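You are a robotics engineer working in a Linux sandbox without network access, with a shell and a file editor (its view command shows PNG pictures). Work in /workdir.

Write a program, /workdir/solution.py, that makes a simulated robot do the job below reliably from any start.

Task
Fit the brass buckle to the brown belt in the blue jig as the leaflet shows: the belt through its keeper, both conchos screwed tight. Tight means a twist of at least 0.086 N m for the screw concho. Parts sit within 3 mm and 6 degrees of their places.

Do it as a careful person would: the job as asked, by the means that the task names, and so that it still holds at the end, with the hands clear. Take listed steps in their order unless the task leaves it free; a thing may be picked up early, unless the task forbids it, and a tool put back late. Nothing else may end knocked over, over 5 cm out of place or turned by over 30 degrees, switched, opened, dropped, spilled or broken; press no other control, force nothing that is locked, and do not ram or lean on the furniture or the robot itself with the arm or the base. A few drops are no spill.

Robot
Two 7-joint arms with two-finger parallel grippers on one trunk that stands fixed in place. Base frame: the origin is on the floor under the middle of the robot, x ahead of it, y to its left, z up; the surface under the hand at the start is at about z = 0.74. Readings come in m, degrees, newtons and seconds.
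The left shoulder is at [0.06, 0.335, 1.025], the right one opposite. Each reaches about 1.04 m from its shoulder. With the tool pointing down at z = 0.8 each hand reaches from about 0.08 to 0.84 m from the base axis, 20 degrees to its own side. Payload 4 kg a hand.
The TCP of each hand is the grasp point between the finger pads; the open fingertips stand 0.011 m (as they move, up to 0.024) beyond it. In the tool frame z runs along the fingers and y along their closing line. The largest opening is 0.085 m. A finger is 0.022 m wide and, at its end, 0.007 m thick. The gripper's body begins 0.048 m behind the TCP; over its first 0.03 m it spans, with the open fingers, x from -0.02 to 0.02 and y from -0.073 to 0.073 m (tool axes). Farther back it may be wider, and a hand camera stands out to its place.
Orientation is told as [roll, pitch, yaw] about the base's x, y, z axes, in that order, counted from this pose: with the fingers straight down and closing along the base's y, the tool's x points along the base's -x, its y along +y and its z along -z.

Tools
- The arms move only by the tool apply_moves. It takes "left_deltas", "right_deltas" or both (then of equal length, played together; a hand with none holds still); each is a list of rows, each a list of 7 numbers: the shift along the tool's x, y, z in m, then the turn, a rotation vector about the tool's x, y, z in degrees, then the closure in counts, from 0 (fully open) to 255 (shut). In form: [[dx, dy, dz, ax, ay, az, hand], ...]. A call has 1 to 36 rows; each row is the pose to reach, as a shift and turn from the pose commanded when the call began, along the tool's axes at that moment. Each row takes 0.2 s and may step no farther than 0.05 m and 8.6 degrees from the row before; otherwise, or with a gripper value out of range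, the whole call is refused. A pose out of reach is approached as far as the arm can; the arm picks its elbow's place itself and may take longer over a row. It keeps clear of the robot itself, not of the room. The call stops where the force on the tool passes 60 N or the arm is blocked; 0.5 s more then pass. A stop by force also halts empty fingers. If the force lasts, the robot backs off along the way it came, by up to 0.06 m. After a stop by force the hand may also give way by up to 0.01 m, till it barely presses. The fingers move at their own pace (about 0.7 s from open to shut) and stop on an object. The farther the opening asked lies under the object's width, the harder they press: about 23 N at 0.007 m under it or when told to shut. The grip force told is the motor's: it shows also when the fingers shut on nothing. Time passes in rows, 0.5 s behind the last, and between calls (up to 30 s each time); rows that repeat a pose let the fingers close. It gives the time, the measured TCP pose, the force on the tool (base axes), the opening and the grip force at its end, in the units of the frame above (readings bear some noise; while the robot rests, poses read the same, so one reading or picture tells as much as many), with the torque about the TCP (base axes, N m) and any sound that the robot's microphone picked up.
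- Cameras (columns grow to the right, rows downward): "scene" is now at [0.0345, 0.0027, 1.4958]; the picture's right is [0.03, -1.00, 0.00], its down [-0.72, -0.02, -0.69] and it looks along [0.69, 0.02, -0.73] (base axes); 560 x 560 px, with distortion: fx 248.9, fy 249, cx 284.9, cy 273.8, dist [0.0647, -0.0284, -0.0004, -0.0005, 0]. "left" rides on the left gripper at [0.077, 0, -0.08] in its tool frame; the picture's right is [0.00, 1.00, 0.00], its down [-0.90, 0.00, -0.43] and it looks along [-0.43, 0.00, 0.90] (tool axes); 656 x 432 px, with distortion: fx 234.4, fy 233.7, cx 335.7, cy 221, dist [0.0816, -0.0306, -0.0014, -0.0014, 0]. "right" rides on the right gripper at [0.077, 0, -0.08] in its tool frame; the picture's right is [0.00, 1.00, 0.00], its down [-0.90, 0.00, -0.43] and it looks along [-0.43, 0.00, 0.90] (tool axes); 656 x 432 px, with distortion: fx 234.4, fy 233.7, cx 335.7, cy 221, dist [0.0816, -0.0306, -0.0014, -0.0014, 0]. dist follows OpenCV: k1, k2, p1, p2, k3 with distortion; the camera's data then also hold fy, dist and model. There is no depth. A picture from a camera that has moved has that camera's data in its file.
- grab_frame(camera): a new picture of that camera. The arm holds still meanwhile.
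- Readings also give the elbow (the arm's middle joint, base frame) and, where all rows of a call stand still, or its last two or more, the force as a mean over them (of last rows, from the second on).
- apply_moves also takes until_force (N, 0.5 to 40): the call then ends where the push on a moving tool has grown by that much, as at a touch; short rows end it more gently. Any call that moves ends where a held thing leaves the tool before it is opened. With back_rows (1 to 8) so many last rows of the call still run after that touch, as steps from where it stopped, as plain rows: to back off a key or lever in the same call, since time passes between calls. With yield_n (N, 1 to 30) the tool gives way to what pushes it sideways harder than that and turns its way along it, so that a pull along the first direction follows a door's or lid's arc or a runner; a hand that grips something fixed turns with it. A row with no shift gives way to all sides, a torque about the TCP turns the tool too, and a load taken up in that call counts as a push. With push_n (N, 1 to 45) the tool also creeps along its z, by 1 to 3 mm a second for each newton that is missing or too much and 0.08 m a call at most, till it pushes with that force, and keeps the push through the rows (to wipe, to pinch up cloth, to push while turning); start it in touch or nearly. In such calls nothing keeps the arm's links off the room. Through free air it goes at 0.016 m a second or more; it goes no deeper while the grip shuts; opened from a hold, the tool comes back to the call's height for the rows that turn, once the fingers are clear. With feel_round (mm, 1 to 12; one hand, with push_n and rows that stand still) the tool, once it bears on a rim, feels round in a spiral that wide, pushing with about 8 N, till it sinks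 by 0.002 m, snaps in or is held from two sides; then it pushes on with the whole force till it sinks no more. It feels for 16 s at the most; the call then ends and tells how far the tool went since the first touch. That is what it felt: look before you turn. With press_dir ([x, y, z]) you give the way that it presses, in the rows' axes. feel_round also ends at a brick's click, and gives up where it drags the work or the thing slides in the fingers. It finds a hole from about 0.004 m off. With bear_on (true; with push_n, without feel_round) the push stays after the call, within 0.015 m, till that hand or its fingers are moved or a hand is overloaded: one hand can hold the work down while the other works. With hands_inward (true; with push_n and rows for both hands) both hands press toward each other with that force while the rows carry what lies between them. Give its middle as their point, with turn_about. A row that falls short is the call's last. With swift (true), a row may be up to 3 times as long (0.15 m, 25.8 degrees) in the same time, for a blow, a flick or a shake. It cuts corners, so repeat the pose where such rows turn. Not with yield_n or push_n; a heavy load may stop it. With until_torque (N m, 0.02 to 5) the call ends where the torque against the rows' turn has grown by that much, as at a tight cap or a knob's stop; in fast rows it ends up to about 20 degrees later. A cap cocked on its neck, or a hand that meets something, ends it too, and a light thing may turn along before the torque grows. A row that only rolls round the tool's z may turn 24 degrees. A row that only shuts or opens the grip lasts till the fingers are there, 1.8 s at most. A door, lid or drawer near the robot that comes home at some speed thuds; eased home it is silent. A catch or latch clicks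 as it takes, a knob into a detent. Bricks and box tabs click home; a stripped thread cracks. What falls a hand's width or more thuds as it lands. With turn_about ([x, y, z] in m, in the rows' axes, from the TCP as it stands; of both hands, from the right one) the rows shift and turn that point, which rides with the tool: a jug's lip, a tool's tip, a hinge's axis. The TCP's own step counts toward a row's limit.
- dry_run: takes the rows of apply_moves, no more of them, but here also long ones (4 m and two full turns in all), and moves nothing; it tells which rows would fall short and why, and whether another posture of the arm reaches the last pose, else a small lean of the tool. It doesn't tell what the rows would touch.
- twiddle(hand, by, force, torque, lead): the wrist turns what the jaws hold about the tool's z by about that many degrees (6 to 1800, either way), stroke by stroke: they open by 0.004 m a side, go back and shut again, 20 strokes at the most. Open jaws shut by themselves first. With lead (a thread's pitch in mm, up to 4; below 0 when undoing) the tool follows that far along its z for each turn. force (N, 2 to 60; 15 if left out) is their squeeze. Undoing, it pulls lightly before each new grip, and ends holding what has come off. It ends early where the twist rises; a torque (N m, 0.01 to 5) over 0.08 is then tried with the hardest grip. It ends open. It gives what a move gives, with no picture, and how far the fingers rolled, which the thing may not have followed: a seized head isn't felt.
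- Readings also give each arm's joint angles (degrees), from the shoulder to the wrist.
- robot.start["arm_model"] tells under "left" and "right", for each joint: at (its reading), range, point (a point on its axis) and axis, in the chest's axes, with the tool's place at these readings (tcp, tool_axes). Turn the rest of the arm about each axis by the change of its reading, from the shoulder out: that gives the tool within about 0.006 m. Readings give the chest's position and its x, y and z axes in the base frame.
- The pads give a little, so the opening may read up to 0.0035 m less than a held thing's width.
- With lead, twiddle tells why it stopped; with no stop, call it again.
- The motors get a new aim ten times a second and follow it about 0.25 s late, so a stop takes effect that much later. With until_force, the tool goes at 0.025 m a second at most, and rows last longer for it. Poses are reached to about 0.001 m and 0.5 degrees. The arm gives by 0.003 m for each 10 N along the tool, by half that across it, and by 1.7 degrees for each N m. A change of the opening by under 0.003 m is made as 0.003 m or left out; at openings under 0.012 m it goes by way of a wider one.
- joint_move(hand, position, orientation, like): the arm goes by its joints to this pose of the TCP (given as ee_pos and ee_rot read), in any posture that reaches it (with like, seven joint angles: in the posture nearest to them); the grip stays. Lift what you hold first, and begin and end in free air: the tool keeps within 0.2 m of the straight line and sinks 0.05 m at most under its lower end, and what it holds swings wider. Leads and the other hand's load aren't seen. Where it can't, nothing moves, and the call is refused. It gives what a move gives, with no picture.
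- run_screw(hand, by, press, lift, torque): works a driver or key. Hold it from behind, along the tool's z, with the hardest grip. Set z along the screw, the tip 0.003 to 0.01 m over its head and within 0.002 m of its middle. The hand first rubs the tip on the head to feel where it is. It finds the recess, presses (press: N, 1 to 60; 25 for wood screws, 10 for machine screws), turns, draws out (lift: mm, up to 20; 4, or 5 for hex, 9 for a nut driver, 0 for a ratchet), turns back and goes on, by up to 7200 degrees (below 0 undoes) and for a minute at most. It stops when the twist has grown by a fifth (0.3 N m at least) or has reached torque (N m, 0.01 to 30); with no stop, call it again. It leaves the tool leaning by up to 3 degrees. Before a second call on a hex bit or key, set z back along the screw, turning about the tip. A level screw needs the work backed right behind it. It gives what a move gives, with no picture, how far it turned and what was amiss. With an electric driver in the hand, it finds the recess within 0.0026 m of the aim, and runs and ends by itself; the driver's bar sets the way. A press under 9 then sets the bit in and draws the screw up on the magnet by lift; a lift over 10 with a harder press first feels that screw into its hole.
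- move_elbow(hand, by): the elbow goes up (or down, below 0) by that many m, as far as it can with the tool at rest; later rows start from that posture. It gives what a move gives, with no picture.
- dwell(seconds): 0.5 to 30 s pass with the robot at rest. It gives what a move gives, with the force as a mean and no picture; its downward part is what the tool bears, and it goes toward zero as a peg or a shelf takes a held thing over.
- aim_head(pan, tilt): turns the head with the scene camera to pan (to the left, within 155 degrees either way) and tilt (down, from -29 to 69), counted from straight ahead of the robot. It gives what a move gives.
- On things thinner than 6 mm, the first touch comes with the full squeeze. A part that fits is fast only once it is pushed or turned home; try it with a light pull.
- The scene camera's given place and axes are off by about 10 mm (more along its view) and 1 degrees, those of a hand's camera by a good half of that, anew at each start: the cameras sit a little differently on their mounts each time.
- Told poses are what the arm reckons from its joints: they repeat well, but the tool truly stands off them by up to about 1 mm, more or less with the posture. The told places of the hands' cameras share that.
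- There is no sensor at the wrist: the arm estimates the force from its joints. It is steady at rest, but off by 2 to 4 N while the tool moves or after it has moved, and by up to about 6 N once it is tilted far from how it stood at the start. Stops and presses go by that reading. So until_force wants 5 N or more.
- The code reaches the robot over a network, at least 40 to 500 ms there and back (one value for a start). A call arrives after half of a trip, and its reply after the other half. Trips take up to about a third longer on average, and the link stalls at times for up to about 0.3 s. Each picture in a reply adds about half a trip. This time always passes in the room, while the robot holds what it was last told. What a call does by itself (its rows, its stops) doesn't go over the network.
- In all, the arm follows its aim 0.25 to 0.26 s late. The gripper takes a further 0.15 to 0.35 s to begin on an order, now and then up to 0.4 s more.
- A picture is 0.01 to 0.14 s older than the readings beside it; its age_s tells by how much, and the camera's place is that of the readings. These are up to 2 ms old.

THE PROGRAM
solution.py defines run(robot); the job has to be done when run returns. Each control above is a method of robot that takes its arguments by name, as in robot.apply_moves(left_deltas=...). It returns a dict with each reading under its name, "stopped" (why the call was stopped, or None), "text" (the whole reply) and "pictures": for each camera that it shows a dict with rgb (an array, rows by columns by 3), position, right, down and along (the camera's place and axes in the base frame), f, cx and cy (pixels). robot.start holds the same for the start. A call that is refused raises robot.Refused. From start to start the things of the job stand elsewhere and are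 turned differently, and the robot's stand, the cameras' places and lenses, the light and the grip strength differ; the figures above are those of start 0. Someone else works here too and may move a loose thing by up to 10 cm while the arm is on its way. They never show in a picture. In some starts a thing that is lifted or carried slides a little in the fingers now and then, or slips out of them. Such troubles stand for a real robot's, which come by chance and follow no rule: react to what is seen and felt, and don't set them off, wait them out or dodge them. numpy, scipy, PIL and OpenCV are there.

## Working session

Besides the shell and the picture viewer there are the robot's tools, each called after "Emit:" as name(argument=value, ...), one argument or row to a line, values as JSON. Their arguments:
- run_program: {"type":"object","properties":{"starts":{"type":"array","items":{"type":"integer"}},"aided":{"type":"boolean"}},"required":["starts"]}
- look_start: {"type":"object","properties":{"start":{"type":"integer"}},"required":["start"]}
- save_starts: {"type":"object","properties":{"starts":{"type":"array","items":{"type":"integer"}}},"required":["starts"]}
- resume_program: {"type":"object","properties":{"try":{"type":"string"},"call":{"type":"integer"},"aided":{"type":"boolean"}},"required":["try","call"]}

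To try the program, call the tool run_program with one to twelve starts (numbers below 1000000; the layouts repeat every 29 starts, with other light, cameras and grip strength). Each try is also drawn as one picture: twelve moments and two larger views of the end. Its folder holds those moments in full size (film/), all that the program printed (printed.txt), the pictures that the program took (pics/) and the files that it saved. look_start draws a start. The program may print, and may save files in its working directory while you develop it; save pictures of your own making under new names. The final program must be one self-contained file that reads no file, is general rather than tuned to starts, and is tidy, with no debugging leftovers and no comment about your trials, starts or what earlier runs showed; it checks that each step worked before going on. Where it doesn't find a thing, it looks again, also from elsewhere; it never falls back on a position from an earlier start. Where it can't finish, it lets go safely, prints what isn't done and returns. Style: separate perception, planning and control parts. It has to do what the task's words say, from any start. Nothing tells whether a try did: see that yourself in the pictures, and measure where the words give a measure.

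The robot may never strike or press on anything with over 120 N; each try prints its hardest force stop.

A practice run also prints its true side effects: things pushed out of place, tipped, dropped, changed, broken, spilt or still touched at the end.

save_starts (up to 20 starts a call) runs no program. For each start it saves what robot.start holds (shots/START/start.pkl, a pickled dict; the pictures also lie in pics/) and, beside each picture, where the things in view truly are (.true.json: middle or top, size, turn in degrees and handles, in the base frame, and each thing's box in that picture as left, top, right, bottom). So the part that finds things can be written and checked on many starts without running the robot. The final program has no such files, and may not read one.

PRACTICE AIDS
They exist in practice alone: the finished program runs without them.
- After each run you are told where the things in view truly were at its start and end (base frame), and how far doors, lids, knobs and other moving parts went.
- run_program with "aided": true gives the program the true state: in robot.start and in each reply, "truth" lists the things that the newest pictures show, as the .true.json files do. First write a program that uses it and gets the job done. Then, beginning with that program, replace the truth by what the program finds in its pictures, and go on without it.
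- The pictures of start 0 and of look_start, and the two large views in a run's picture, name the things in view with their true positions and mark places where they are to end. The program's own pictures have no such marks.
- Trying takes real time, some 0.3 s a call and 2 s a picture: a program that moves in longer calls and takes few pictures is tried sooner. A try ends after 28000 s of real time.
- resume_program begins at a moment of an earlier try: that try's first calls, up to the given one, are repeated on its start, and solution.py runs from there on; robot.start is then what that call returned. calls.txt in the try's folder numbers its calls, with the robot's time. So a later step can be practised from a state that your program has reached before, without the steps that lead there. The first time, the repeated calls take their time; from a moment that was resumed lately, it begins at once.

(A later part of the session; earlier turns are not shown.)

```bash
cd /workdir && cat src/f_plan.py src/g_arm.py
```

```text
# ============================================================== planning: reach and paths

SIDES = {"left": 1, "right": -1}
UPPER_ARM, FOREARM, HAND = 0.42, 0.3145, 0.3095
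REACH = 0.725               # from the shoulder to the wrist, with the elbow still a little bent
CLEAR_HEIGHT = 105 * MM     # over all that stands on the table


def shoulder(side):
    return np.array([0.06, 0.33 * SIDES[side], 1.025])


def bearing(side, point):
    """The direction in which a point lies from a shoulder."""
    x, y, _ = point - shoulder(side)
    return np.degrees(np.arctan2(y, x))


def pointing(facing, pitch):
    """The tool with its fingers down and its camera facing a direction, the fingers pitched towards that side."""
    return turn("z", facing) @ turn("y", -pitch) @ turn("x", 180)


def stretch(side, tool):
    return apply(tool, (0, 0, -HAND)) - shoulder(side)


def wrist_angles(side, tool):
    """The wrist's bend and roll with the elbow up; without roll the camera faces away from the shoulder."""
    span = stretch(side, tool)
    length, along = np.linalg.norm(span), unit(span)
    slope = np.arccos(np.clip((FOREARM ** 2 + length ** 2 - UPPER_ARM ** 2) / (2 * FOREARM * length), -1, 1))
    forearm = (np.cos(slope) * along + np.sin(slope) * unit(along * along[2] - (0, 0, 1))) @ tool[:3, :3]
    return np.degrees([np.arccos(forearm[2]), np.arctan2(forearm[1], forearm[0])])


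def strain(side, tool):
    """0 for an easy pose, more near the arm's limits, inf beyond them."""
    bend, roll = wrist_angles(side, tool)
    spare = np.array([(REACH - 4 * MM - np.linalg.norm(stretch(side, tool))) / 0.03,
                      (112 - bend) / 10, (bend - 10) / 15, (160 - abs(roll)) / 25])
    return np.inf if spare.min() < 0 else np.maximum(1 - spare, 0).sum()


def within_reach(side, tool):
    """The pose itself, or the nearest at its height that the arm reaches."""
    span = stretch(side, tool)
    share = np.sqrt(REACH ** 2 - span[2] ** 2) / np.linalg.norm(span[:2])
    return shift(*span[:2] * min(share - 1, 0)) @ tool


def viewpoint(side, spot, facing, pitch=20):
    """A pose from which the hand's camera has a spot in full view."""
    return within_reach(side, pose(spot) @ pointing(facing, pitch) @ shift(-0.045, 0, -0.135))


def line(start, goal, stride, swing=7.0, about=0.0):
    """Poses to a goal, a stride and a swing apart at most; the tool spins the way that is nearest to about."""
    flip = turn("x", 180)
    first, last = (Rotation.from_matrix((end @ flip)[:3, :3]).as_euler("ZYX", degrees=True) for end in (start, goal))
    change = wrap(last - first - (about, 0, 0)) + (about, 0, 0)
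    span = goal[:3, 3] - start[:3, 3]
    count = max(1, int(np.ceil(max(np.linalg.norm(span) / stride, np.linalg.norm(change) / swing))))
    return [pose(start[:3, 3] + share * span,
                 Rotation.from_euler("ZYX", first + share * change, degrees=True).as_matrix()) @ flip
            for share in np.arange(1, count + 1) / count]


def hand_bodies(tool, opening, load=None):
    """The gripper, its camera, and the load (a body in the tool's frame) if it holds one."""
    bodies = [Body(hand_shape(round(opening / MM)), tool), Body(CAMERA, tool)]
    return bodies + ([Body(load.shape, tool @ load.pose)] if load else [])


def raised(tool, height, opening, load=None):
    """The pose, lifted if need be till the hand and its load are at a height over the table."""
    lowest = min(body.corners[:, 2].min() for body in hand_bodies(tool, opening, load))
    return shift(z=max(TABLE + height - lowest, 0.0)) @ tool


def gap(first, second):
    """A lower bound of the distance between two bodies; below 0 where they overlap."""
    apart = np.linalg.norm(first.middle - second.middle) - first.shape.radius - second.shape.radius
    if apart > 0.02:
        return apart
    gaps = [0.02]
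    for solid, other in ((first, second), (second, first)):
        points = apply(inverse(solid.pose), other.points)
        points = points[(np.abs(points - solid.shape.middle) < np.ptp(solid.shape.corners, axis=0) / 2 + 0.02).all(1)]
        gaps += [(points @ prism.normals.T - prism.offsets).max(1).min(initial=1.0) for prism in solid.shape.prisms]
    return min(gaps)


@dataclass
class Surroundings:
    """What the hand must not run into."""
    bodies: list
    clutter: Clutter

    def gap(self, moving):
        return min((gap(first, second) for first in moving for second in self.bodies), default=1.0)

    def room(self, moving):
        points = np.vstack([body.points for body in moving])
        return self.clutter.room(points[points[:, 2] < TABLE + 85 * MM])


def route(side, start, roll, goal, opening, load, surroundings):
    """Poses up, across and down to a goal.  A load travels as low as is clear, so that it cannot fall far."""
    about = wrist_angles(side, goal)[1] - roll
    stride = 0.022 if load else 0.04
    for height in (40 * MM, 75 * MM, CLEAR_HEIGHT) if load else (CLEAR_HEIGHT,):
        first, last = (within_reach(side, raised(end, height, opening, load)) for end in (start, goal))
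        across = [within_reach(side, raised(tool, height, opening, load))
                  for tool in line(first, last, stride, 6.5, about)]
        hands = (hand_bodies(tool, opening, load) for tool in across)
        if not load or all(surroundings.room(hand) > 10 * MM and surroundings.gap(hand) > 8 * MM for hand in hands):
            break
    return line(start, first, 0.02) + [first] + across + [last] + line(last, goal, 0.015)


# ============================================================== planning: grips and transfers

@dataclass(eq=False)
class Grip:
    """The tool's pose in a part's frame, the width between the pads there, and how awkward that hold is."""
    tool: np.ndarray
    width: float
    cost: float

    @property
    def opening(self):
        return self.width + 18 * MM


def grips(centre, floor, width, facing, pitches, cost=0.0):
    """Holds round a point of a part's x axis, the pads' lowest corners at a floor (all mm); the first is best."""
    holds = []
    for pitch in pitches:
        lean = np.sin(np.radians(pitch))
        tips = shift(centre * MM, 0, (floor + 11 * abs(lean)) * MM) @ turn("z", facing) @ shift(14 * lean * MM)
        tool = tips @ pointing(0, pitch) @ shift(z=-tip_length(width * MM))
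        holds.append(Grip(tool, width * MM, cost + abs(pitch - pitches[0]) / 20))
    return holds


@dataclass(eq=False)
class Part:
    """A loose part: the turn after which it looks the same, its holds, its way into the jig (jig's frame),
    and how far (mm) it may be seen off its place there."""
    name: str
    shape: Shape
    period: int
    grips: list
    track: list
    play: tuple

    def is_home(self, local):
        corners = self.shape.prisms[0].corners
        homes = (self.track[-1] @ turn("z", angle) for angle in range(0, 360, self.period))
        return any((np.abs(apply(local, corners) - apply(home, corners)) < np.array(self.play) * MM).all()
                   for home in homes)


def belt_at(tip, height, slope=0.0):
    """The belt in the jig's frame with its tip at a place and height (mm) and its coil raised by a slope."""
    return shift(tip * MM, 0, height * MM) @ turn("y", -slope) @ inverse(pose(BELT_TIP))


PITCHES = (12, 20, 28, 36, 44, 0, -12)
THE_BUCKLE = Part("buckle", BUCKLE, 360, grips(-36, 1, 46, 0, PITCHES) + grips(-36, 1, 46, 180, PITCHES, 0.6),
                  [shift(-51.4 * MM, 0, 20 * MM)], (1.5, 1.7, 2.5))
THE_KEEPER = Part("keeper", KEEPER, 180, grips(0, 7.6, 38.6, 0, PITCHES) + grips(0, 6.5, 12, 90, PITCHES[:4], 1.8),
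                  [shift(38.4 * MM, 0, 21 * MM)], (1.9, 2.5, 2.5))
THE_BELT = Part("belt", BELT, 360, grips(68, 17.7, 32, 180, (40, 33, 47)),
                [belt_at(56, 26.3, 4), belt_at(23, 25.6, 2), belt_at(-1, 25.3, 0.6), belt_at(-58, 24.6),
                 belt_at(-70, 24)], (2.5, 3.5, 2.8))
PARTS = (THE_BUCKLE, THE_KEEPER, THE_BELT)


def effort(side, tool, width, surroundings):
    """How hard it is to hold a part of some width, and to let go of it, with the tool at a pose; inf if it cannot be done."""
    cost = max(strain(side, tool), strain(side, shift(z=20 * MM) @ tool))
    if cost == np.inf:
        return cost
    hand = hand_bodies(tool, width) + hand_bodies(tool, width + 8 * MM)[:1]
    if surroundings.gap(hand) < 0.3 * MM:
        return np.inf
    return cost + (1.5 if surroundings.room(hand) < 10 * MM else 0.0)


@dataclass
class Transfer:
    """Which arm takes a part how, with the part's pose turned to suit the grip, and where it puts it.

    A goal of None is the part's place in the jig; any other is a stop on the table to change the hold."""
    cost: float
    side: str
    grip: Grip
    start: np.ndarray
    goal: np.ndarray = None


def holds_at(part, poses, surroundings, choices):
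    """The effort for those of the choices (side, grip) that can hold a part at each of some poses."""
    efforts = {(side, grip): max(effort(side, where @ grip.tool, grip.width, surroundings) for where in poses)
               for side, grip in choices}
    return {choice: cost for choice, cost in efforts.items() if cost < np.inf}


def free_spots(shape, jig, surroundings):
    """Poses at which a part can be set down on the table, those in easy reach of both arms first."""
    spots = grid(np.arange(0.45, 0.72, 0.03), np.arange(-0.2, 0.45, 0.03)).reshape(-1, 2)
    for spot in sorted(spots, key=lambda spot: np.linalg.norm(spot - (0.57, jig[1, 3] / 2 + 0.08))):
        for angle in (0, 180, 45, -45, 135, -135, 90, -90):
            body = Body(shape, shift(*spot, TABLE) @ turn("z", heading(jig) + angle))
            if surroundings.room([body]) > 30 * MM and surroundings.gap([body]) >= 0.02:
                yield body.pose


def plan_transfer(part, start, jig, surroundings, penalties):
    """The best way to bring a part into the jig, by a stop on the table if no one hold does; None if there is none."""
    choices = list(product(SIDES, part.grips))
    placing = holds_at(part, [jig @ where for where in part.track], surroundings, choices)
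    picks = [Transfer(cost + grip.cost + penalties.get((side, grip), 0), side, grip, turned)
             for turned in (start @ turn("z", angle) for angle in range(0, 360, part.period))
             for (side, grip), cost in holds_at(part, [turned], surroundings, choices).items()]
    direct = [Transfer(pick.cost + placing[pick.side, pick.grip], pick.side, pick.grip, pick.start)
              for pick in picks if (pick.side, pick.grip) in placing]
    if direct or not (picks and placing):
        return min(direct, key=lambda transfer: transfer.cost, default=None)
    picks.sort(key=lambda pick: pick.cost)
    for spot in free_spots(part.shape, jig, surroundings):
        if any(effort(side, spot @ grip.tool, grip.width, surroundings) < 0.5 for side, grip in placing):
            for pick in picks[:3]:
                if effort(pick.side, spot @ pick.grip.tool, pick.grip.width, surroundings) < 0.5:
                    return Transfer(pick.cost, pick.side, pick.grip, pick.start, spot)
    return None


@dataclass
class Screwing:
    """Which arm takes a concho how, and the directions between which the hand swings to turn it."""
    cost: float
    side: str
    grip: Grip
    pick: float
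    first: float
    last: float


CONCHO_GRIPS = grips(0, 1.2, 22, 0, (10, 14, 18, 22, 26, 30))
STROKES = (120, 110, 100, 90, 80, 70)


def plan_screwing(concho, hole, surroundings):
    """The easiest way to take the concho at one point and turn it at another; None if there is none."""
    plans = []
    for side, (grip, stroke) in product(SIDES, zip(CONCHO_GRIPS, STROKES)):
        def effort_at(point, facing):
            return effort(side, pose(point) @ turn("z", facing) @ grip.tool, grip.width, surroundings)

        picking, pick = min((effort_at(concho, facing) + abs(aside) / 200, facing)
                            for aside in (0, 30, -30, 60, -60) for facing in [bearing(side, concho) + aside])
        for aside in (0, 15, -15) if picking < np.inf else ():
            first = bearing(side, hole) + aside + stroke / 2
            turning = max(effort_at(hole, first - share * stroke) for share in (0, 0.5, 1))
            plans.append(Screwing(picking + turning + grip.cost + abs(aside) / 100, side, grip, pick,
                                  first, first - stroke))
    return min((plan for plan in plans if plan.cost < np.inf), key=lambda plan: plan.cost, default=None)


# ============================================================== control: the arms

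FULL_OPENING = 85 * MM
SHUT = 0.0
MOST_ROWS = 36


class Trouble(Exception):
    """A step did not work."""


class Link:
    """The robot's calls, and its newest readings."""

    def __init__(self, robot):
        self.robot, self.readings = robot, dict(robot.start)

    def call(self, name, **arguments):
        try:
            reply = getattr(self.robot, name)(**arguments)
        except self.robot.Refused as refusal:
            raise Trouble(f"{name} was refused: {refusal}") from refusal
        self.readings.update(reply)
        return reply

    def picture(self, camera):
        return View(self.call("grab_frame", camera=camera)["pictures"][camera])


class Arm:
    """One arm with its gripper and camera."""

    def __init__(self, link, side):
        self.link, self.side = link, side
        self.aim = self.pose            # the commanded pose, from which rows are counted
        self.jaw = self.opening         # the commanded opening
        self.load = None                # the held body, in the tool's frame
        self.mount = np.eye(4)          # the camera's true pose, seen from its told one

    def _reading(self, name):
        return self.link.readings[f"{self.side}_{name}"]

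    @property
    def pose(self):
        rotation = Rotation.from_euler("xyz", self._reading("ee_rot"), degrees=True).as_matrix()
        return pose(self._reading("ee_pos"), rotation) @ turn("y", 180)

    @property
    def opening(self):
        return max(self._reading("opening"), 0.0)

    @property
    def roll(self):
        return -SIDES[self.side] * self._reading("joint angles")[6]

    def look(self):
        view = self.link.picture(self.side)
        view.pose = view.told @ self.mount
        view.screens = hand_bodies(self.pose, self.opening)[:1]
        return view

    def play(self, poses, jaws=None, **options):
        """Goes through poses, each with its opening; tells whether a touch that was asked for ended it."""
        steps = list(zip(poses, jaws or [self.jaw] * len(poses)))
        for first in range(0, len(steps), MOST_ROWS):
            rows = []
            for goal, self.jaw in steps[first:first + MOST_ROWS]:
                twist = to_twist(inverse(self.aim) @ goal)
                closure = np.clip(round(255 * (1 - self.jaw / FULL_OPENING)), 0, 255)
                rows.append([*twist[:3].tolist(), *np.degrees(twist[3:]).tolist(), int(closure)])
            stopped = self.link.call("apply_moves", **{f"{self.side}_deltas": rows}, **options)["stopped"]
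            distance, angle = offset(goal, self.pose)
            if not stopped and distance < 5 * MM and angle < 3:
                # The commanded pose is not told, so the reckoning of it is drawn towards the readings.
                self.aim = goal if options else goal @ from_twist(0.6 * to_twist(inverse(goal) @ self.pose))
                continue
            self.aim = self.pose
            if stopped and "as much as was asked" in stopped:
                return True
            raise Trouble(f"the {self.side} arm did not get there: {stopped or 'it fell short'}")
        return False

    def move(self, goal, stride=6 * MM):
        self.play(line(self.aim, goal, stride, 3.0) + [goal])

    def rise(self, height):
        self.move(within_reach(self.side, shift(z=height) @ self.aim))

    def travel(self, goal, surroundings):
        self.play(route(self.side, self.aim, self.roll, goal, self.opening, self.load, surroundings) + [goal])

    def feel(self, goal, force, beyond=0.0, stride=1 * MM):
        """Moves to a goal, or somewhat beyond it, till it meets something; gives how far short of the goal it got.

        The force reading jumps now and then, so an early touch counts only when it comes twice at one place."""
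        way = unit(goal[:3, 3] - self.aim[:3, 3])
        end, short = pose(beyond * way) @ goal, np.inf
        while True:
            touched = self.play(line(self.aim, end, stride, 1.0) + [end], until_force=force)
            before, short = short, (goal[:3, 3] - self.pose[:3, 3]) @ way
            if not touched or short < 0.8 * MM or before - short < 0.7 * MM:
                break
        lag = (self.aim[:3, 3] - self.pose[:3, 3]) @ way
        if lag > 1.5 * MM:
            self.move(pose(-lag * way) @ self.aim)
        return short

    def set_jaw(self, opening):
        if abs(opening - self.jaw) > 2 * MM:
            self.play([self.aim], [opening])

    def holds(self, width):
        return self.jaw == SHUT and -4 * MM < self.opening - width < 2.5 * MM

    def let_go(self, spare=9 * MM):
        self.load = None
        self.set_jaw(min(self.opening + spare, FULL_OPENING))

    def park(self, surroundings):
        """Moves out to its own side, away from the other arm and from the head camera's view of the work."""
        goal = shift(0.40, 0.56 * SIDES[self.side], 1.0) @ pointing(35 * SIDES[self.side], 0)
        if offset(self.pose, goal)[0] > 0.02:
            self.travel(goal, surroundings)

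    def twiddle(self, by, torque):
        """Turns what stands between the open fingers a little; tells whether that took this torque."""
        reply = self.link.call("twiddle", hand=self.side, by=by, force=25, torque=torque, lead=THREAD / MM)
        self.aim, self.jaw = self.pose, self.opening
        return "rose to the torque" in reply["text"]
```

```bash
cd /workdir && cat src/h_job.py
```

```text
# ============================================================== the job

THREAD = 0.8 * MM           # a concho's way in for each turn
BED = 24 * MM               # the height in the jig at which the belt slides
SEAT = 28 * MM              # the belt's top in the jig, on which a concho's head comes to bear
RUN = 3 * MM                # a concho's way from where its thread catches to its seat
TWIST = 0.12                # N m, with a margin over the 0.086 that counts as tight
CONCHOS = ("first concho", "second concho")
MOST_TROUBLES = 14


class Job:
    """Knows where things were last seen and works through the leaflet's steps."""

    def __init__(self, robot):
        self.link = Link(robot)
        self.arms = {side: Arm(self.link, side) for side in SIDES}
        self.arm = self.arms["left"]    # the one at work; the other is parked
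        self.world = {}                 # bodies by name
        self.clutter = None
        self.penalties = {}             # for holds that have failed
        self.held = None                # the name of what the hand holds,
        self.hold = None                # its pose in the hand when it was gripped or last slid,
        self.origin = None              # and the pose from which it was taken
        self.tight = set()
        self.in_doubt = False

    # ---------------------------------------------------------- what is known

    @property
    def jig(self):
        return self.world["jig"].pose

    def others(self, *names):
        return [body for name, body in self.world.items() if name not in names]

    def around(self, *names):
        return Surroundings(self.others(*names), self.clutter)

    def in_place(self, part):
        return part.name in self.world and part.is_home(inverse(self.jig) @ self.world[part.name].pose)

    def threaded(self, belt):
        """Whether the belt, at this pose, has its tip in the keeper or beyond."""
        local = inverse(self.jig) @ belt
        x, y, z = apply(local, BELT_TIP) / MM
        return -75 < x < 48 and abs(y) < 6 and 20 < z < 32 and abs(heading(local)) < 12

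    def missing(self):
        return ([f"the {part.name} is not in its place" for part in PARTS if not self.in_place(part)]
                + [f"the {name} is not screwed tight" for name in CONCHOS if name not in self.tight])

    def hole(self, name):
        """The point on the belt's top under which a concho's thread lies."""
        index = CONCHOS.index(name)
        spots = [apply(self.world[part].pose, (holes[index] * MM, 0, 0))
                 for part, holes in (("buckle", TANG_HOLES), ("belt", BELT_HOLES))]
        return np.r_[np.average(spots, axis=0, weights=(2, 1))[:2], self.jig[2, 3] + SEAT]

    # ---------------------------------------------------------- looking

    def use(self, side):
        if self.arm.side != side:
            self.arm.park(self.around())
            self.arm = self.arms[side]
        return self.arm

    def view_of(self, spot, aside=0.0, side=None):
        """A picture of a spot, taken by the nearer hand from a direction that lies aside of its shoulder's."""
        arm = self.use(side or min(SIDES, key=lambda side: np.linalg.norm(spot - shoulder(side))))
        arm.set_jaw(max(arm.jaw, 60 * MM))
        arm.travel(viewpoint(arm.side, spot, bearing(arm.side, spot) + aside), self.around())
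        return arm.look()

    def overview(self, pan=5):
        for arm in self.arms.values():
            arm.park(self.around())
        self.link.call("aim_head", pan=pan, tilt=48)
        return self.link.picture("scene")

    def survey(self):
        """Finds the jig, measures both hand cameras against it, and then finds the rest."""
        for pan in (5, 25, -20):
            view = self.overview(pan)
            found = search(view, JIG, [shift(z=TABLE)], 180, on_table)
            if found and found[0][0] > 0.4:
                break
        else:
            raise Trouble("the blue jig was not found")
        self.world = {"jig": Body(JIG, found[0][1])}
        for side in ("right", "left"):
            self.calibrate(side)
        self.take_stock(view)

    def calibrate(self, side):
        arm, sightings = self.use(side), []
        for aside in (0, 60, 115, -60, -115):
            view = self.view_of(apply(self.jig, (0, 0, 0.02)), aside, side)
            found = confirmed(view, self.world["jig"], [], UNMEASURED, self.jig, 8 * MM) if sightings else None
            found = found or find_jig(view, on_table)
            if found:
                sightings.append((view, found))
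                arm.mount, jig, error = solve_mount(sightings, found.pose, 0.02)
                self.world["jig"] = Body(JIG, jig)
        if len(sightings) < 3 or error > 1.5:
            raise Trouble(f"the {side} camera could not be measured against the jig")

    def take_stock(self, view):
        """Takes the rough places of things from a picture of the head camera, set right by the jig in it."""
        seen = search(view, JIG, [shift(z=TABLE)], 180, on_table, self.on_jig())
        if seen and seen[0][0] > 0.3:
            view.pose = pose(self.jig[:3, 3] - seen[0][1][:3, 3]) @ view.pose
        wanted = [("belt", BELT, 360, 0.55), ("holder", HOLDER, 180, 0.3), ("buckle", BUCKLE, 360, 0.35),
                  ("keeper", KEEPER, 180, 0.4)]
        for name, shape, period, least in wanted:
            if name not in self.world:
                area = near(self.jig[:3, 3], 0.33 if name == "holder" else 0.6)
                found = search(view, shape, [shift(z=TABLE)], period, area, self.others())
                if found and found[0][0] > least:
                    self.world[name] = Body(shape, found[0][1])
        self.clutter = Clutter(view, self.others())

    def on_jig(self):
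        return [body for body in self.others("jig")
                if body.pose[2, 3] > TABLE + 10 * MM and near(self.jig[:3, 3], 0.17)(body.middle)]

    def sight(self, name, shape, period, view):
        """Looks for a thing in a hand camera's picture, round where it was last seen, and notes where it is."""
        area = near(self.world[name].middle, 0.17) if name in self.world else near(self.jig[:3, 3], 0.6)
        found = find_loose(view, shape, period, area, self.others(name))
        if found is not None:
            self.world[name] = Body(shape, found)
        return found is not None

    def hunt(self, name, shape, period):
        """Finds a thing: where it was last seen, where the head camera shows it, or else from all over the table."""
        for aside in (0, 70) if name in self.world else ():
            if self.sight(name, shape, period, self.view_of(self.world[name].middle, aside)):
                return
        self.world.pop(name, None)
        self.take_stock(self.overview())
        spots = [self.world.pop(name).middle] if name in self.world else []
        spots += [apply(self.jig, (x, y, 0)) for x in (-0.35, -0.12, 0.12, 0.3) for y in (-0.17, 0.02)]
        if not any(self.sight(name, shape, period, self.view_of(spot)) for spot in spots):
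            raise Trouble(f"the {name} was not found")

    def check_jig(self, view):
        """Measures the jig afresh, with the arm as it stands, and moves what lies in it along."""
        load = hand_bodies(self.arm.pose, self.arm.opening, self.arm.load)[2:]
        found = confirmed(view, self.world["jig"], self.others("jig") + load, STEADY, self.jig, 2 * MM, least=0.45)
        if not found:
            raise Trouble("the jig is not where it should be in the picture")
        change = found.pose @ inverse(self.jig)
        for body in [self.world["jig"], *self.on_jig()]:
            body.pose = change @ body.pose

    def check_part(self, part, view):
        """Measures a part that should lie in the jig and tells whether it does; if not, it has to be found anew."""
        body, home = self.world[part.name], self.jig @ part.track[-1]
        level = shift(*body.pose[:2, 3], home[2, 3]) @ turn("z", heading(body.pose))
        found = confirmed(view, Body(part.shape, level), self.others(part.name), NESTED)
        body.pose = found.pose if found else shift(z=5 * MM) @ level
        return self.in_place(part)

    def check_load(self):
        """A picture in which the held thing was measured in the hand."""
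        arm, view = self.arm, self.arm.look()
        found = find_held(view, arm.load.shape, arm.pose, self.hold, self.others())
        if found is None or arm.opening < 5 * MM:
            raise Trouble(f"the {self.held} is not between the fingers as it should be")
        arm.load.pose = inverse(arm.pose) @ found
        distance, angle = offset(self.hold, arm.load.pose)
        if distance > 2 * MM or angle > 1.5:
            self.hold = arm.load.pose
        return view

    # ---------------------------------------------------------- handling

    def take(self, name, grip):
        """Lowers the open fingers round a thing and shuts them."""
        arm, body = self.arm, self.world[name]
        grasp = body.pose @ grip.tool
        if arm.feel(grasp, 8, stride=3 * MM) > 1.5 * MM:
            raise Trouble(f"the fingers met something on the way to the {name}")
        arm.set_jaw(SHUT)
        if not arm.holds(grip.width):
            raise Trouble(f"the fingers did not shut on the {name}")
        # The pads centre and align the thing, but along their faces it stays where it was.
        missed = from_twist(to_twist(inverse(arm.pose) @ grasp) * (1, 0, 1, 0, 1, 0))
        self.held, self.hold, self.origin = name, missed @ inverse(grip.tool), self.world.pop(name).pose
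        arm.load = Body(body.shape, self.hold)

    def plan(self, part):
        transfer = plan_transfer(part, self.world[part.name].pose, self.jig, self.around(part.name), self.penalties)
        if transfer is None:
            raise Trouble(f"the {part.name} cannot be reached where it lies")
        return transfer

    def pick(self, part):
        """Takes a part that was just found, after a look from nearby; gives the transfer that the hold is for."""
        name = part.name
        for _ in range(3):
            transfer = self.plan(part)
            arm, grip, body = self.use(transfer.side), transfer.grip, Body(part.shape, transfer.start)
            arm.set_jaw(grip.opening)
            low = raised(body.pose @ grip.tool, body.corners[:, 2].max() - TABLE + 20 * MM, grip.opening)
            arm.travel(within_reach(arm.side, low), self.around())
            found = confirmed(arm.look(), body, self.others(name), FLAT if tilt(body.pose) < 0.7 else LOOSE)
            if found:
                break
            self.hunt(name, part.shape, part.period)
        else:
            raise Trouble(f"the {name} is not found where it was seen")
        self.world[name] = Body(part.shape, settled(found.pose))
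        self.penalties[arm.side, grip] = self.penalties.get((arm.side, grip), 0) + 0.3
        grasp = self.world[name].pose @ grip.tool
        arm.move(within_reach(arm.side, shift(z=arm.aim[2, 3] - grasp[2, 3]) @ grasp))
        self.take(name, grip)
        return transfer

    def carry(self, goal):
        """Lifts the held thing, makes sure of its place in the hand, and brings it to a pose."""
        self.arm.move(shift(z=18 * MM) @ self.arm.aim, 4 * MM)
        self.check_load()
        self.arm.travel(within_reach(self.arm.side, goal @ inverse(self.arm.load.pose)), self.around())

    def line_up(self, goal):
        """Brings the held thing to a pose in the jig's frame, measuring both in one picture till they agree."""
        arm = self.arm
        for _ in range(4):
            self.check_jig(self.check_load())
            now, wanted = arm.pose @ arm.load.pose, self.jig @ goal
            corners = arm.load.shape.corners
            miss = np.linalg.norm(apply(now, corners) - apply(wanted, corners), axis=1).max()
            tool = wanted @ inverse(now) @ arm.aim
            if offset(tool, within_reach(arm.side, tool))[0] > 3 * MM:
                raise Trouble(f"the {self.held} has turned too far in the fingers")
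            if miss > 0.5 * MM:
                arm.move(tool)
            if miss < 2 * MM:
                return
        raise Trouble(f"the {self.held} could not be lined up")

    def touch_down(self, height):
        """Lowers the held thing till it rests; gives how far its origin then lies over the height expected."""
        way = (self.arm.pose @ self.arm.load.pose)[2, 3] - height
        return self.arm.feel(shift(z=-way) @ self.arm.aim, 6, beyond=4.5 * MM)

    def sink(self, height, slips):
        """Lowers the held thing to a height; where it lands on a rim, it is tried again at slips (mm) beside."""
        above = self.arm.aim
        for slip in [None, *slips]:
            if slip is not None:
                self.arm.move(pose(self.jig[:3, :2] @ slip * MM) @ above)
            if -3 * MM < self.touch_down(self.jig[2, 3] + height) < 1.6 * MM:
                return
        raise Trouble(f"the {self.held} did not go down into its place")

    def release(self):
        arm, name = self.arm, self.held
        self.world[name], self.held = Body(arm.load.shape, arm.pose @ arm.load.pose), None
        arm.let_go()

    def set_down(self, goal):
        self.carry(shift(z=15 * MM) @ goal)
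        self.check_load()
        self.arm.move(within_reach(self.arm.side, shift(z=8 * MM) @ goal @ inverse(self.arm.load.pose)))
        self.touch_down(goal[2, 3])
        self.release()

    def fetch(self, part):
        """Gets a part into a hold in which it can be put into the jig; False if it turns out to lie there already."""
        for _ in range(3):
            self.hunt(part.name, part.shape, part.period)
            if self.in_place(part):
                return False
            transfer = self.pick(part)
            if transfer.goal is None:
                return True
            self.set_down(transfer.goal)
        raise Trouble(f"no hold was found in which the {part.name} reaches the jig")

    def inspect(self, part):
        """Lets go of a part in the jig, draws the hand back, and makes sure that the parts lie right."""
        self.release()
        self.arm.rise(35 * MM)
        view = self.arm.look()
        self.check_jig(view)
        if not self.check_part(part, view):
            raise Trouble(f"the {part.name} does not lie right in the jig")

    # ---------------------------------------------------------- the leaflet's steps

    def lay_buckle(self):
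        nest = THE_BUCKLE.track[-1]
        if self.fetch(THE_BUCKLE):
            self.carry(self.jig @ shift(z=22 * MM) @ nest)
            self.line_up(shift(z=9 * MM) @ nest)
            self.sink(nest[2, 3], [(-1.2, 0), (1.2, 0), (0, 1.2), (0, -1.2)])
            self.line_up(shift(z=0.5 * MM) @ nest)
            self.inspect(THE_BUCKLE)

    def lay_keeper(self):
        """Lays the keeper into its slot, which is so shallow that its rim is felt first."""
        slot = THE_KEEPER.track[-1]
        if self.fetch(THE_KEEPER):
            arm = self.arm
            self.carry(self.jig @ shift(9 * MM, 0, 22 * MM) @ slot)
            self.line_up(shift(9 * MM, 0, 9 * MM) @ slot)
            over = self.touch_down(self.jig[2, 3] + BED)
            if abs(over) > 3.5 * MM:
                raise Trouble("the keeper did not meet the jig where it should")
            self.hold = inverse(arm.pose) @ shift(z=-over) @ arm.pose @ arm.load.pose
            arm.rise(4 * MM)
            self.line_up(shift(z=6.5 * MM) @ slot)
            arm.load.pose = self.hold
            self.sink(slot[2, 3], [(x, 0) for x in (-0.9, 0.9, -1.8, 1.8)] + [(0, 1.5), (0, -1.5)])
            self.inspect(THE_KEEPER)

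    def slide_belt(self, way):
        arm = self.arm
        if arm.feel(self.jig @ way @ inverse(arm.load.pose), 8, stride=3 * MM) > 2 * MM:
            raise Trouble("the belt caught on its way")

    def thread_belt(self):
        """Slides the belt through the keeper till its tip meets the buckle's heel."""
        entry, *ways, home = THE_BELT.track
        self.find_conchos()
        if not self.fetch(THE_BELT):
            return
        arm = self.arm
        if not self.threaded(self.origin):
            self.carry(self.jig @ shift(z=16 * MM) @ entry)
            self.line_up(entry)
        for way in ways:
            if way[0, 3] < (inverse(self.jig) @ arm.pose @ arm.load.pose)[0, 3]:
                self.slide_belt(way)
                self.line_up(way)
        arm.feel(self.jig @ home @ inverse(arm.load.pose), 6, beyond=4.5 * MM)
        self.inspect(THE_BELT)

    def find_conchos(self):
        if any(name in self.world for name in CONCHOS):
            return
        self.hunt("holder", HOLDER, 180)
        holder, view = self.world["holder"].pose, self.arm.look()
        seats = sorted((holder @ shift(side * 26 * MM, 0, 16 * MM) for side in (1, -1)),
                       key=lambda seat: offset(seat, self.jig)[0])
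        for name, seat in zip(CONCHOS, seats):
            found = confirmed(view, Body(CONCHO, seat), self.others(), (1.5, 1.5, 0.3, 0.1, 0.1, 0.1), least=0.4)
            if found:
                self.world[name] = Body(CONCHO, found.pose)

    def screw_in(self, name):
        """Takes a concho from the holder, sets it into its hole and turns it tight."""
        self.find_conchos()
        if name not in self.world:
            raise Trouble(f"the {name} was not found")
        concho = self.world[name]
        plan = plan_screwing(concho.pose[:3, 3], self.hole(name), self.around(name))
        if plan is None:
            raise Trouble(f"the {name} cannot be reached")
        arm, grip = self.use(plan.side), plan.grip
        concho.pose = pose(concho.pose[:3, 3]) @ turn("z", plan.pick)
        arm.set_jaw(grip.opening)
        arm.travel(shift(z=22 * MM) @ concho.pose @ grip.tool, self.around())
        view = arm.look()
        holder = confirmed(view, self.world["holder"], self.others("holder"), (2, 2, 1.5, 0.2, 0.2, 1))
        if holder:
            concho.pose = pose(holder.pose[:3, 3] - self.world["holder"].pose[:3, 3]) @ concho.pose
            self.world["holder"].pose = holder.pose
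        found = confirmed(view, concho, self.others(name), (2, 2, 0.2, 0.1, 0.1, 0.1), least=0.4)
        if not found:
            raise Trouble(f"the {name} is no longer where it was seen")
        concho.pose = found.pose
        arm.move(shift(z=15 * MM) @ concho.pose @ grip.tool)
        self.take(name, grip)

        seat = inverse(self.jig) @ pose(self.hole(name)) @ turn("z", plan.first)
        self.carry(self.jig @ shift(z=22 * MM) @ seat)
        self.line_up(shift(z=10 * MM) @ seat)
        self.sink(SEAT + RUN, [*circle(1.3, sides=6), *circle(2.6, sides=8)])
        self.release()
        self.turn_tight(name, plan)

    def turn_tight(self, name, plan):
        """Swings the leaning hand round the concho's axis, stroke by stroke, till the wrist feels it tight."""
        arm, axis = self.arm, self.hole(name)[:2]
        spare, stroke = arm.jaw, plan.first - plan.last

        def hand(facing, turned):
            height = self.hole(name)[2] + max(RUN - THREAD * turned / 360, 0.0)
            return shift(*axis, height) @ turn("z", facing) @ plan.grip.tool

        turned, due = 0.0, 360 * RUN / THREAD + 30
        for _ in range(3):
            while turned < due:
                shares = np.linspace(0, 1, int(np.ceil(stroke / 7.5)) + 1)
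                forth = [hand(plan.first - share * stroke, turned + share * stroke) for share in shares]
                turned += stroke
                back = [hand(plan.first - share * stroke, turned) for share in shares[::-1]]
                arm.play(forth + back, [SHUT] * len(forth) + [spare] * len(back))
            arm.move(hand(plan.first - stroke / 2 + 10, turned))
            tight = arm.twiddle(20, TWIST)
            arm.move(hand(plan.first, turned))
            if tight:
                break
            due += 400
        else:
            raise Trouble(f"the {name} does not get tight")
        self.world[name].pose = pose(self.hole(name))
        arm.rise(25 * MM)
        self.tight.add(name)

    # ---------------------------------------------------------- after a step that did not work

    def put_aside(self):
        """Puts the held thing down: a concho where it came from, any other on a free spot of the table."""
        arm = self.arm
        if self.held in CONCHOS:
            return self.set_down(self.origin)
        if self.held == THE_BELT.name and self.threaded(arm.pose @ arm.load.pose):
            for way in THE_BELT.track[::-1]:
                if way[0, 3] > (inverse(self.jig) @ arm.pose @ arm.load.pose)[0, 3]:
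                    self.slide_belt(way)
        for spot in free_spots(arm.load.shape, self.jig, self.around()):
            if effort(arm.side, spot @ inverse(arm.load.pose), arm.opening, self.around()) < 0.5:
                return self.set_down(spot)
        raise Trouble(f"there is no room to put the {self.held} down")

    def free_hand(self):
        """Leaves the hand empty and clear of things."""
        arm = self.arm
        for way_out in (self.put_aside, partial(self.touch_down, TABLE)):
            if self.held and arm.opening > 5 * MM:
                try:
                    way_out()
                except Trouble as trouble:
                    print(trouble)
        if self.held:
            self.release()
        elif arm.jaw == SHUT:
            arm.let_go()
        arm.rise(30 * MM)

    def review(self):
        """Frees the hand and looks whether what was done still holds."""
        self.free_hand()
        if self.clutter is not None:
            view = self.view_of(apply(self.jig, (-0.03, 0, 0.02)))
            self.check_jig(view)
            for part in () if self.tight else filter(self.in_place, PARTS):
                self.check_part(part, view)
        self.in_doubt = False

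    # ---------------------------------------------------------- the whole

    def next_step(self):
        steps = [(self.in_doubt, self.review),
                 (self.clutter is None, self.survey),
                 (not self.in_place(THE_BUCKLE), self.lay_buckle),
                 (not self.in_place(THE_KEEPER), self.lay_keeper),
                 (not self.in_place(THE_BELT), self.thread_belt),
                 *((name not in self.tight, partial(self.screw_in, name)) for name in CONCHOS)]
        return next((step for due, step in steps if due), None)

    def run(self):
        troubles = 0
        while troubles < MOST_TROUBLES and (step := self.next_step()):
            try:
                step()
            except Trouble as trouble:
                print(trouble)
                troubles, self.in_doubt = troubles + 1, True
        for step in (self.free_hand, *(partial(arm.park, self.around()) for arm in self.arms.values())):
            try:
                step()
            except Trouble as trouble:
                print(trouble)
        print("Not done: " + "; ".join(self.missing()) if self.missing() else "The job is done.")


def run(robot):
    Job(robot).run()
```

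```bash
cd /workdir && cat dbg.py mk.py off.py refine.py sm.sh lg.sh ov.py mont.py
```

```text
# ---- development layer
import pickle, sys, traceback, time
np.set_printoptions(suppress=True, linewidth=200)
_D = dict(n=0, pic=0, job=None)
_TN = {id(BUCKLE): 'brass buckle', id(KEEPER): 'belt keeper', id(BELT): 'drilled belt strap', id(CONCHO): 'screw concho'}
_SN = {id(BUCKLE): 'buckle', id(KEEPER): 'keeper', id(BELT): 'belt', id(CONCHO): 'concho', id(JIG): 'jig', id(HOLDER): 'holder'}
def _p(P): return f"{(P[:3,3]*1000).round(1).tolist()} h{heading(P):.1f} t{tilt(P):.1f}"
def _who():
    names = [f.name for f in traceback.extract_stack()[:-2] if hasattr(Job, f.name) or hasattr(Arm, f.name)]
    return '.'.join(n for n in names if n not in ('run', 'play', '__init__'))
_call = Link.call
def _logged(self, name, **a):
    r = _call(self, name, **a); _D['n'] += 1
    if name == 'grab_frame':
        _D['last'] = r; return r
    side = a.get('hand') or ('left' if 'left_deltas' in a else 'right')
    g = lambda k: r.get(f'{side}_{k}')
    extra = [l for l in r['text'].split('\n') if l and not l.startswith(('left_', 'right_', 'chest', 'head', 'clock', 'left joints', 'right joints'))]
    extra = [e.replace("the force on the tool changed by as much as was asked; the commanded pose now lies on the row's line, as far along as the tool got", 'force') for e in extra]
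    print(f"#{_D['n']} {r['clock']:.0f}s {side[0]} {_who()} {(np.array(g('ee_pos'))*1000).round(1).tolist()} {g('ee_rot')} j{[round(x) for x in g('joint angles')[4:]]} F{g('ft_force')} o{g('opening')*1000:.1f}/{g('gripper_force'):.0f}", *extra)
    return r
Link.call = _logged
def _keep(view, cam, tool=None, opening=None):
    _D['pic'] += 1; view.n = _D['n']; job = _D['job']
    pic = dict(_D['last']['pictures'][cam])
    pickle.dump(dict(pic=pic, pose=view.pose, tool=tool, opening=opening, truth=_D['last'].get('truth'), world={k: b.pose for k, b in job.world.items()},
                     load=None if job.arm.load is None else job.arm.load.pose), open(f"v{_D['n']:03d}.pkl", 'wb'))
    state = dict(world={k: (_SN[id(b.shape)], b.pose) for k, b in job.world.items()}, mounts={s: a.mount for s, a in job.arms.items()})
    print(f"#{_D['n']} LOOK {cam} {_who()}")
_look = Arm.look
def _look2(self):
    v = _look(self); _keep(v, self.side, self.pose, self.opening); return v
Arm.look = _look2
_over = Job.overview
def _over2(self, *a, **k):
    v = _over(self, *a, **k); _keep(v, 'scene'); return v
Job.overview = _over2
def _truth(shape, P):
    ts = [t for t in (_D.get('last') or {}).get('truth', []) or [] if t['name'] == _TN.get(id(shape))]
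    if not ts: return ''
    t = min(ts, key=lambda t: np.linalg.norm(np.array(t['centre'][:2]) - P[:2, 3]))
    return f" | true {t['centre'][:2]} z{t['foot_top_z'][0]} h{t['yaw']} t{t.get('tilt')}"
_confirmed = confirmed
def confirmed(view, body, others, spread, *a, **k):
    least = k.pop('least', None)
    r = _confirmed(view, body, others, spread, *a, **({} if least is None else dict(least=least)), **k)
    f = r or fit(view, body, others, spread, *a[:2], **k)
    d, ang = offset(body.pose, f.pose)
    print(f"     {'fit ' if r else 'FAIL'} {_SN[id(body.shape)]} m{f.match:.2f} c{filling(view, Body(body.shape, f.pose), others):.2f} {_p(f.pose)} moved {d*1000:.1f}/{ang:.1f}{_truth(body.shape, f.pose)}")
    return r
_held = find_held
def find_held(view, shape, tool, in_hand, others):
    r = _held(view, shape, tool, in_hand, others); P = tool @ in_hand if r is None else r
    pads = tool @ shift(z=15 * MM); f = fit(view, Body(shape, tool @ in_hand), others, PINCHED, pads)
    print(f"     {'FAIL' if r is None else 'held'} {_SN[id(shape)]} m{f.match:.2f}{'' if r is None or np.allclose(r, f.pose) else ' SLID'} {_p(P)} d{(to_twist(inverse(pads) @ P @ inverse(tool @ in_hand) @ pads) * [1e3, 1e3, 1e3, 57.3, 57.3, 57.3])[[0, 2, 4]].round(1).tolist()}{_truth(shape, P)}")
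    return r
_feel = Arm.feel
def _feel2(self, *a, **k):
    r = _feel(self, *a, **k); print(f"     short {r*1000:.1f}"); return r
Arm.feel = _feel2
_tinit = Trouble.__init__
def _tinit2(self, m): _tinit(self, m); print(f"!!! TROUBLE at {_D['n']}: {m}")
Trouble.__init__ = _tinit2
_search = search
def search(view, shape, *a, **k):
    r = _search(view, shape, *a, **k)
    print('     search', _SN[id(shape)], *[f'{s:.2f} {_p(P)};' for s, P in r[:2]]); return r
_solve = solve_mount
def solve_mount(*a):
    r = _solve(*a); print('     mount', (to_twist(r[0]) * [1e3, 1e3, 1e3, 57.3, 57.3, 57.3]).round(2), _p(r[1]), round(r[2], 2)); return r
_plan = plan_transfer
def plan_transfer(part, *a):
    t = _plan(part, *a)
    print('     plan', part.name, t and (t.side, round(np.degrees(np.arcsin(t.grip.tool[2, 0]))), round(heading(t.grip.tool)), round(float(t.cost), 2), None if t.goal is None else _p(t.goal))); return t
_plans = plan_screwing
def plan_screwing(*a):
    t = _plans(*a)
    print('     plan concho', t and (t.side, round(np.degrees(np.arcsin(t.grip.tool[2, 0]))), round(t.pick), round(t.first), round(t.last), round(float(t.cost), 2))); return t
_next = Job.next_step
def _next2(self):
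    pickle.dump(dict(world={k: (_SN[id(b.shape)], b.pose) for k, b in self.world.items()}, mounts={s: a.mount for s, a in self.arms.items()}, side=self.arm.side,
                     tight=self.tight, doubt=self.in_doubt, held=self.held, origin=self.origin, hold=self.hold, load=self.arm.load and (_SN[id(self.arm.load.shape)], self.arm.load.pose), jaw=self.arm.jaw, clutter=None if self.clutter is None else self.clutter.distances.astype(np.float16)), open(f"state{_D['n']:03d}.pkl", 'wb'))
    print(f"=== STEP after call {_D['n']}; missing: {len(self.missing()) if self.world else '-'}")
    return _next(self)
Job.next_step = _next2
RESUME = None
def run(robot):
    if 'left_joint angles' not in robot.start: robot.start.update(robot.dwell(seconds=0.5))
    job = _D['job'] = Job(robot)
    if RESUME:
        s = pickle.loads(RESUME); shapes = dict(buckle=BUCKLE, keeper=KEEPER, belt=BELT, concho=CONCHO, jig=JIG, holder=HOLDER)
        job.world = {k: Body(shapes[n], from_twist(to_twist(P))) for k, (n, P) in s['world'].items()}
        for side, m in s['mounts'].items(): job.arms[side].mount = m
        job.arm = job.arms[s['side']]; job.tight = s['tight']; _D['n'] = s['n']
        job.in_doubt, job.held, job.origin = s.get('doubt', False), s.get('held'), s.get('origin'); job.arm.jaw = s.get('jaw', job.arm.jaw)
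        job.hold = s.get('hold')
        if s.get('load'): job.arm.load = Body(shapes[s['load'][0]], s['load'][1])
        job.clutter = Clutter.__new__(Clutter); job.clutter.distances = s['clutter'].astype(float)
    try:
        job.run()
    except Exception:
        print(traceback.format_exc()[-900:])
"mk.py final | dev [runs/X call]"
import sys,glob,pickle,zlib
src=''.join(open(f).read() for f in sorted(glob.glob('/workdir/src/[a-y]_*.py')))
if sys.argv[1]!='final':
    d=open('/workdir/dbg.py').read()
    if len(sys.argv)>3:
        s=pickle.load(open(f'/workdir/{sys.argv[2]}/state{int(sys.argv[3]):03d}.pkl','rb')); s['n']=int(sys.argv[3])
        d=d.replace("RESUME = None","import zlib\nRESUME = zlib.decompress(%r)"%zlib.compress(pickle.dumps(s)))
    src+=d
    if sys.argv[1]=='exp': src+=open('/workdir/exp.py').read()
open('/workdir/solution.py','w').write(src); compile(src,'solution.py','exec')
"offline helpers"
import pickle,glob,sys,time,json
for _f in sorted(glob.glob('/workdir/src/[a-y]_*.py')): exec(compile(open(_f).read(),_f,'exec'))
from mont import mont
np.set_printoptions(suppress=True,linewidth=200)
U=np.array([1e3,1e3,1e3,57.3,57.3,57.3])
def load(f):
    d=pickle.load(open(f,'rb')); v=View(d['pic']); v.name=f; v.d=d
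    if 'pose' in d:
        v.pose=d['pose']
        if d.get('tool') is not None: v.tool=d['tool']; v.screens=hand_bodies(d['tool'],d['opening'])[:1]
    return v
def overlay(v,bodies,others=(),scale=3,pad=15,gain=1.4,allp=True):
    im=np.clip(cv2.resize(v.rgb,None,fx=scale,fy=scale,interpolation=cv2.INTER_CUBIC)*gain,0,255).astype(np.uint8)[:,:,::-1].copy()
    P=[]
    for b in bodies:
        idx,px,ac,ow,st=clear_edges(v,b,[o for o in [*bodies,*others,*v.screens] if o is not b],margin=0.35 if allp else 2.2)
        P.append(px)
        for p in px: cv2.circle(im,tuple(np.round(((p+0.5)*scale-0.5)*16).astype(int)),12,(0,0,255),-1,cv2.LINE_AA,4)
    P=np.vstack(P)
    if len(P)==0 or pad is None: return im
    lo=np.maximum((P.min(0)-pad)*scale,0).astype(int); hi=((P.max(0)+pad)*scale).astype(int)
    return im[lo[1]:hi[1],lo[0]:hi[0]]
CAM_IN_TOOL=pose((0.0768,0,-0.0805),np.c_[[0,1,0],unit(np.array([-0.9022,0,-0.4312])),unit(np.array([-0.4312,0,0.9022]))])
def truth(s):
    T={}
    for c in ['scene','left','right']:
        for t in json.load(open(f'/workdir/shots/{s}/pics/000_{c}.true.json'))['things']: T[t['name']]=t
    return T
JIGS={0:(.705,0),1:(.655,.1),2:(.705,-.1),3:(.705,0),4:(.705,0),5:(.705,.05),6:(.755,.05),7:(.705,.05),8:(.705,.1),9:(.705,.05),10:(.705,-.1),11:(.705,-.05),12:(.705,.05),13:(.705,.1),14:(.655,-.05),15:(.755,.05),16:(.705,.05),17:(.705,0),18:(.755,-.05),19:(.755,0)}
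from off import *
def refine(make,params,free,items,reaches=(2.5,2.5,2,2,1.5,1.5,1.5),psig=1.5):
    "items: dicts view, pose, others, sig(6) ; pose prior stays at the first pose"
    p0=dict(params)
    for it in items: it['t']=np.zeros(6)
    n=len(free)+6*len(items)
    for reach in reaches:
        sh=make(params); D=[]
        for f in free:
            for e in (1e-4,-1e-4):
                q=dict(params); q[f]+=e; pts=make(q).points
                if pts.shape==sh.points.shape: D.append((pts-sh.points)/e); break
            else: raise Exception(f)
        D=np.array(D); H=np.zeros((n,n)); g=np.zeros(n)
        for i,it in enumerate(items):
            v=it['view']; P=it['pose']@from_twist(it['t']); e=find_edges(v,Body(sh,P),[*v.screens,*it['others']],reach)
            T=inverse(v.pose)@P; X=sh.points[e.index]; Xc=apply(T,X); r=e.errors(Xc)
            G=e.planes/np.linalg.norm(Xc,axis=1,keepdims=True)@T[:3,:3]
            J=np.zeros((len(r),n)); J[:,:len(free)]=np.einsum('fnk,nk->nf',D[:,e.index],G)
            o=len(free)+6*i; J[:,o:o+6]=np.c_[G,np.cross(X,G)]
            w=e.weights/(1+(r/(0.3*reach))**2)/0.5**2/max(1,len(r)/100)
            H+=J.T@(J*w[:,None]); g+=J.T@(w*r); it['m']=(np.abs(r)<0.9).sum()/max(e.expected,1)
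        sig=np.r_[[psig]*len(free),np.concatenate([np.array(it['sig'])/U for it in items])]
        x=np.r_[[params[f]-p0[f] for f in free],np.concatenate([it['t'] for it in items])]
        A=H+np.diag(sig**-2.); dx=-np.linalg.solve(A,g+x/sig**2); sd=np.sqrt(np.diag(np.linalg.inv(A)))
        for j,f in enumerate(free): params[f]+=dx[j]
        for i,it in enumerate(items): it['t']+=dx[len(free)+6*i:][:6]
    print('  '.join(f'{f}={params[f]:.2f}({sd[j]:.2f})' for j,f in enumerate(free)))
    print('match',[round(float(it['m']),2) for it in items])
    return make(params)
SH=dict(jig=JIG,holder=HOLDER,buckle=BUCKLE,keeper=KEEPER,belt=BELT)
TN=dict(buckle='brass buckle',keeper='belt keeper',belt='drilled belt strap',concho='screw concho')
def true_pose(v,name,near_to=None):
    ts=[t for t in v.d['truth'] if t['name']==TN[name]]
    t=ts[0] if near_to is None else min(ts,key=lambda t:np.linalg.norm(np.array(t['centre'][:2])-near_to[:2]))
    return shift(*t['centre'][:2],t['foot_top_z'][0]+(0.007 if name=='concho' else 0))@turn('z',t['yaw'])
def others(v,name): return [Body(SH.get(k,CONCHO),P) for k,P in v.d['world'].items() if k!=name]
def old_views(pattern,key):
    mounts=pickle.load(open('jig3.pkl','rb'))[2]; out=[]
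    for f in sorted(glob.glob(pattern)):
        v=load(f); v.pose=v.told@mounts[key]; v.screens=[Body(hand_shape(85),v.told@inverse(CAM_IN_TOOL))]; out.append(v)
    return out
#!/bin/bash
# sm.sh run... : summary
for r in "$@"; do for d in runs/${r}_*; do echo "== $d"; grep -E "TROUBLE|SLID|FAIL|plan |STEP|short -?[1-9]|Error|Not done|job is done|twiddle" $d/printed.txt | sed -E 's/^#([0-9]+).*o[0-9.]+\/[0-9]+/#\1/; s/, /,/g; s/^ +//' | cut -c1-${W:-150}; done; done
#!/bin/bash
# lg.sh run from to : compact log
awk -v a=${2:-0} -v b=${3:-9999} '/^#[0-9]+/{n=substr($1,2)+0} n>=a&&n<=b' $(ls -d runs/$1* | head -1)/printed.txt | sed -E 's/lay_buckle\.|lay_keeper\.|thread_belt\.|screw_in\.|fetch\.|survey\.//g; s/ j\[[^]]*\]//; s/, /,/g' | grep -v -E "LOOK${X:-|set_jaw}" | cut -c1-${W:-170}
"ov.py run:n:name[,name] ... overlays of the believed poses"
from refine import *
ims=[]
for a in sys.argv[2:]:
    r,n,names=a.split(':'); v=load(glob.glob(f'runs/{r}*/v{int(n):03d}.pkl')[0]); d=v.d; B=[]
    if names=='':
        ims.append(np.clip(v.rgb*1.3,0,255).astype(np.uint8)[:,:,::-1]); continue
    for k in names.split(','):
        if k.startswith('+'): B.append(Body(SH.get(k[1:],CONCHO),d['tool']@d['load']))
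        else: B.append(Body(SH.get(k,CONCHO),d['world'][{'c0':'first concho','c1':'second concho'}.get(k,k)]))
    sc=int(sys.argv[1]); ims.append(overlay(v,B,scale=sc,pad=22))
mont(ims,min(len(ims),4 if max(i.shape[1] for i in ims)<500 else 2),'v/m.png')
import sys,cv2,numpy as np
def mont(files,cols,out,scale=1.0,crop=None):
    ims=[]
    for f in files:
        im=cv2.imread(f) if isinstance(f,str) else f
        if crop: im=im[crop[1]:crop[3],crop[0]:crop[2]]
        ims.append(cv2.resize(im,None,fx=scale,fy=scale,interpolation=cv2.INTER_CUBIC if scale>1 else cv2.INTER_AREA))
    h=max(i.shape[0] for i in ims);w=max(i.shape[1] for i in ims)
    rows=(len(ims)+cols-1)//cols
    M=np.zeros((rows*h,cols*w,3),np.uint8)
    for k,i in enumerate(ims):
        M[(k//cols)*h:(k//cols)*h+i.shape[0],(k%cols)*w:(k%cols)*w+i.shape[1]]=i
    cv2.imwrite(out,M)
if __name__=='__main__':
    mont(sys.argv[4:],int(sys.argv[2]),sys.argv[1],float(sys.argv[3]))
```

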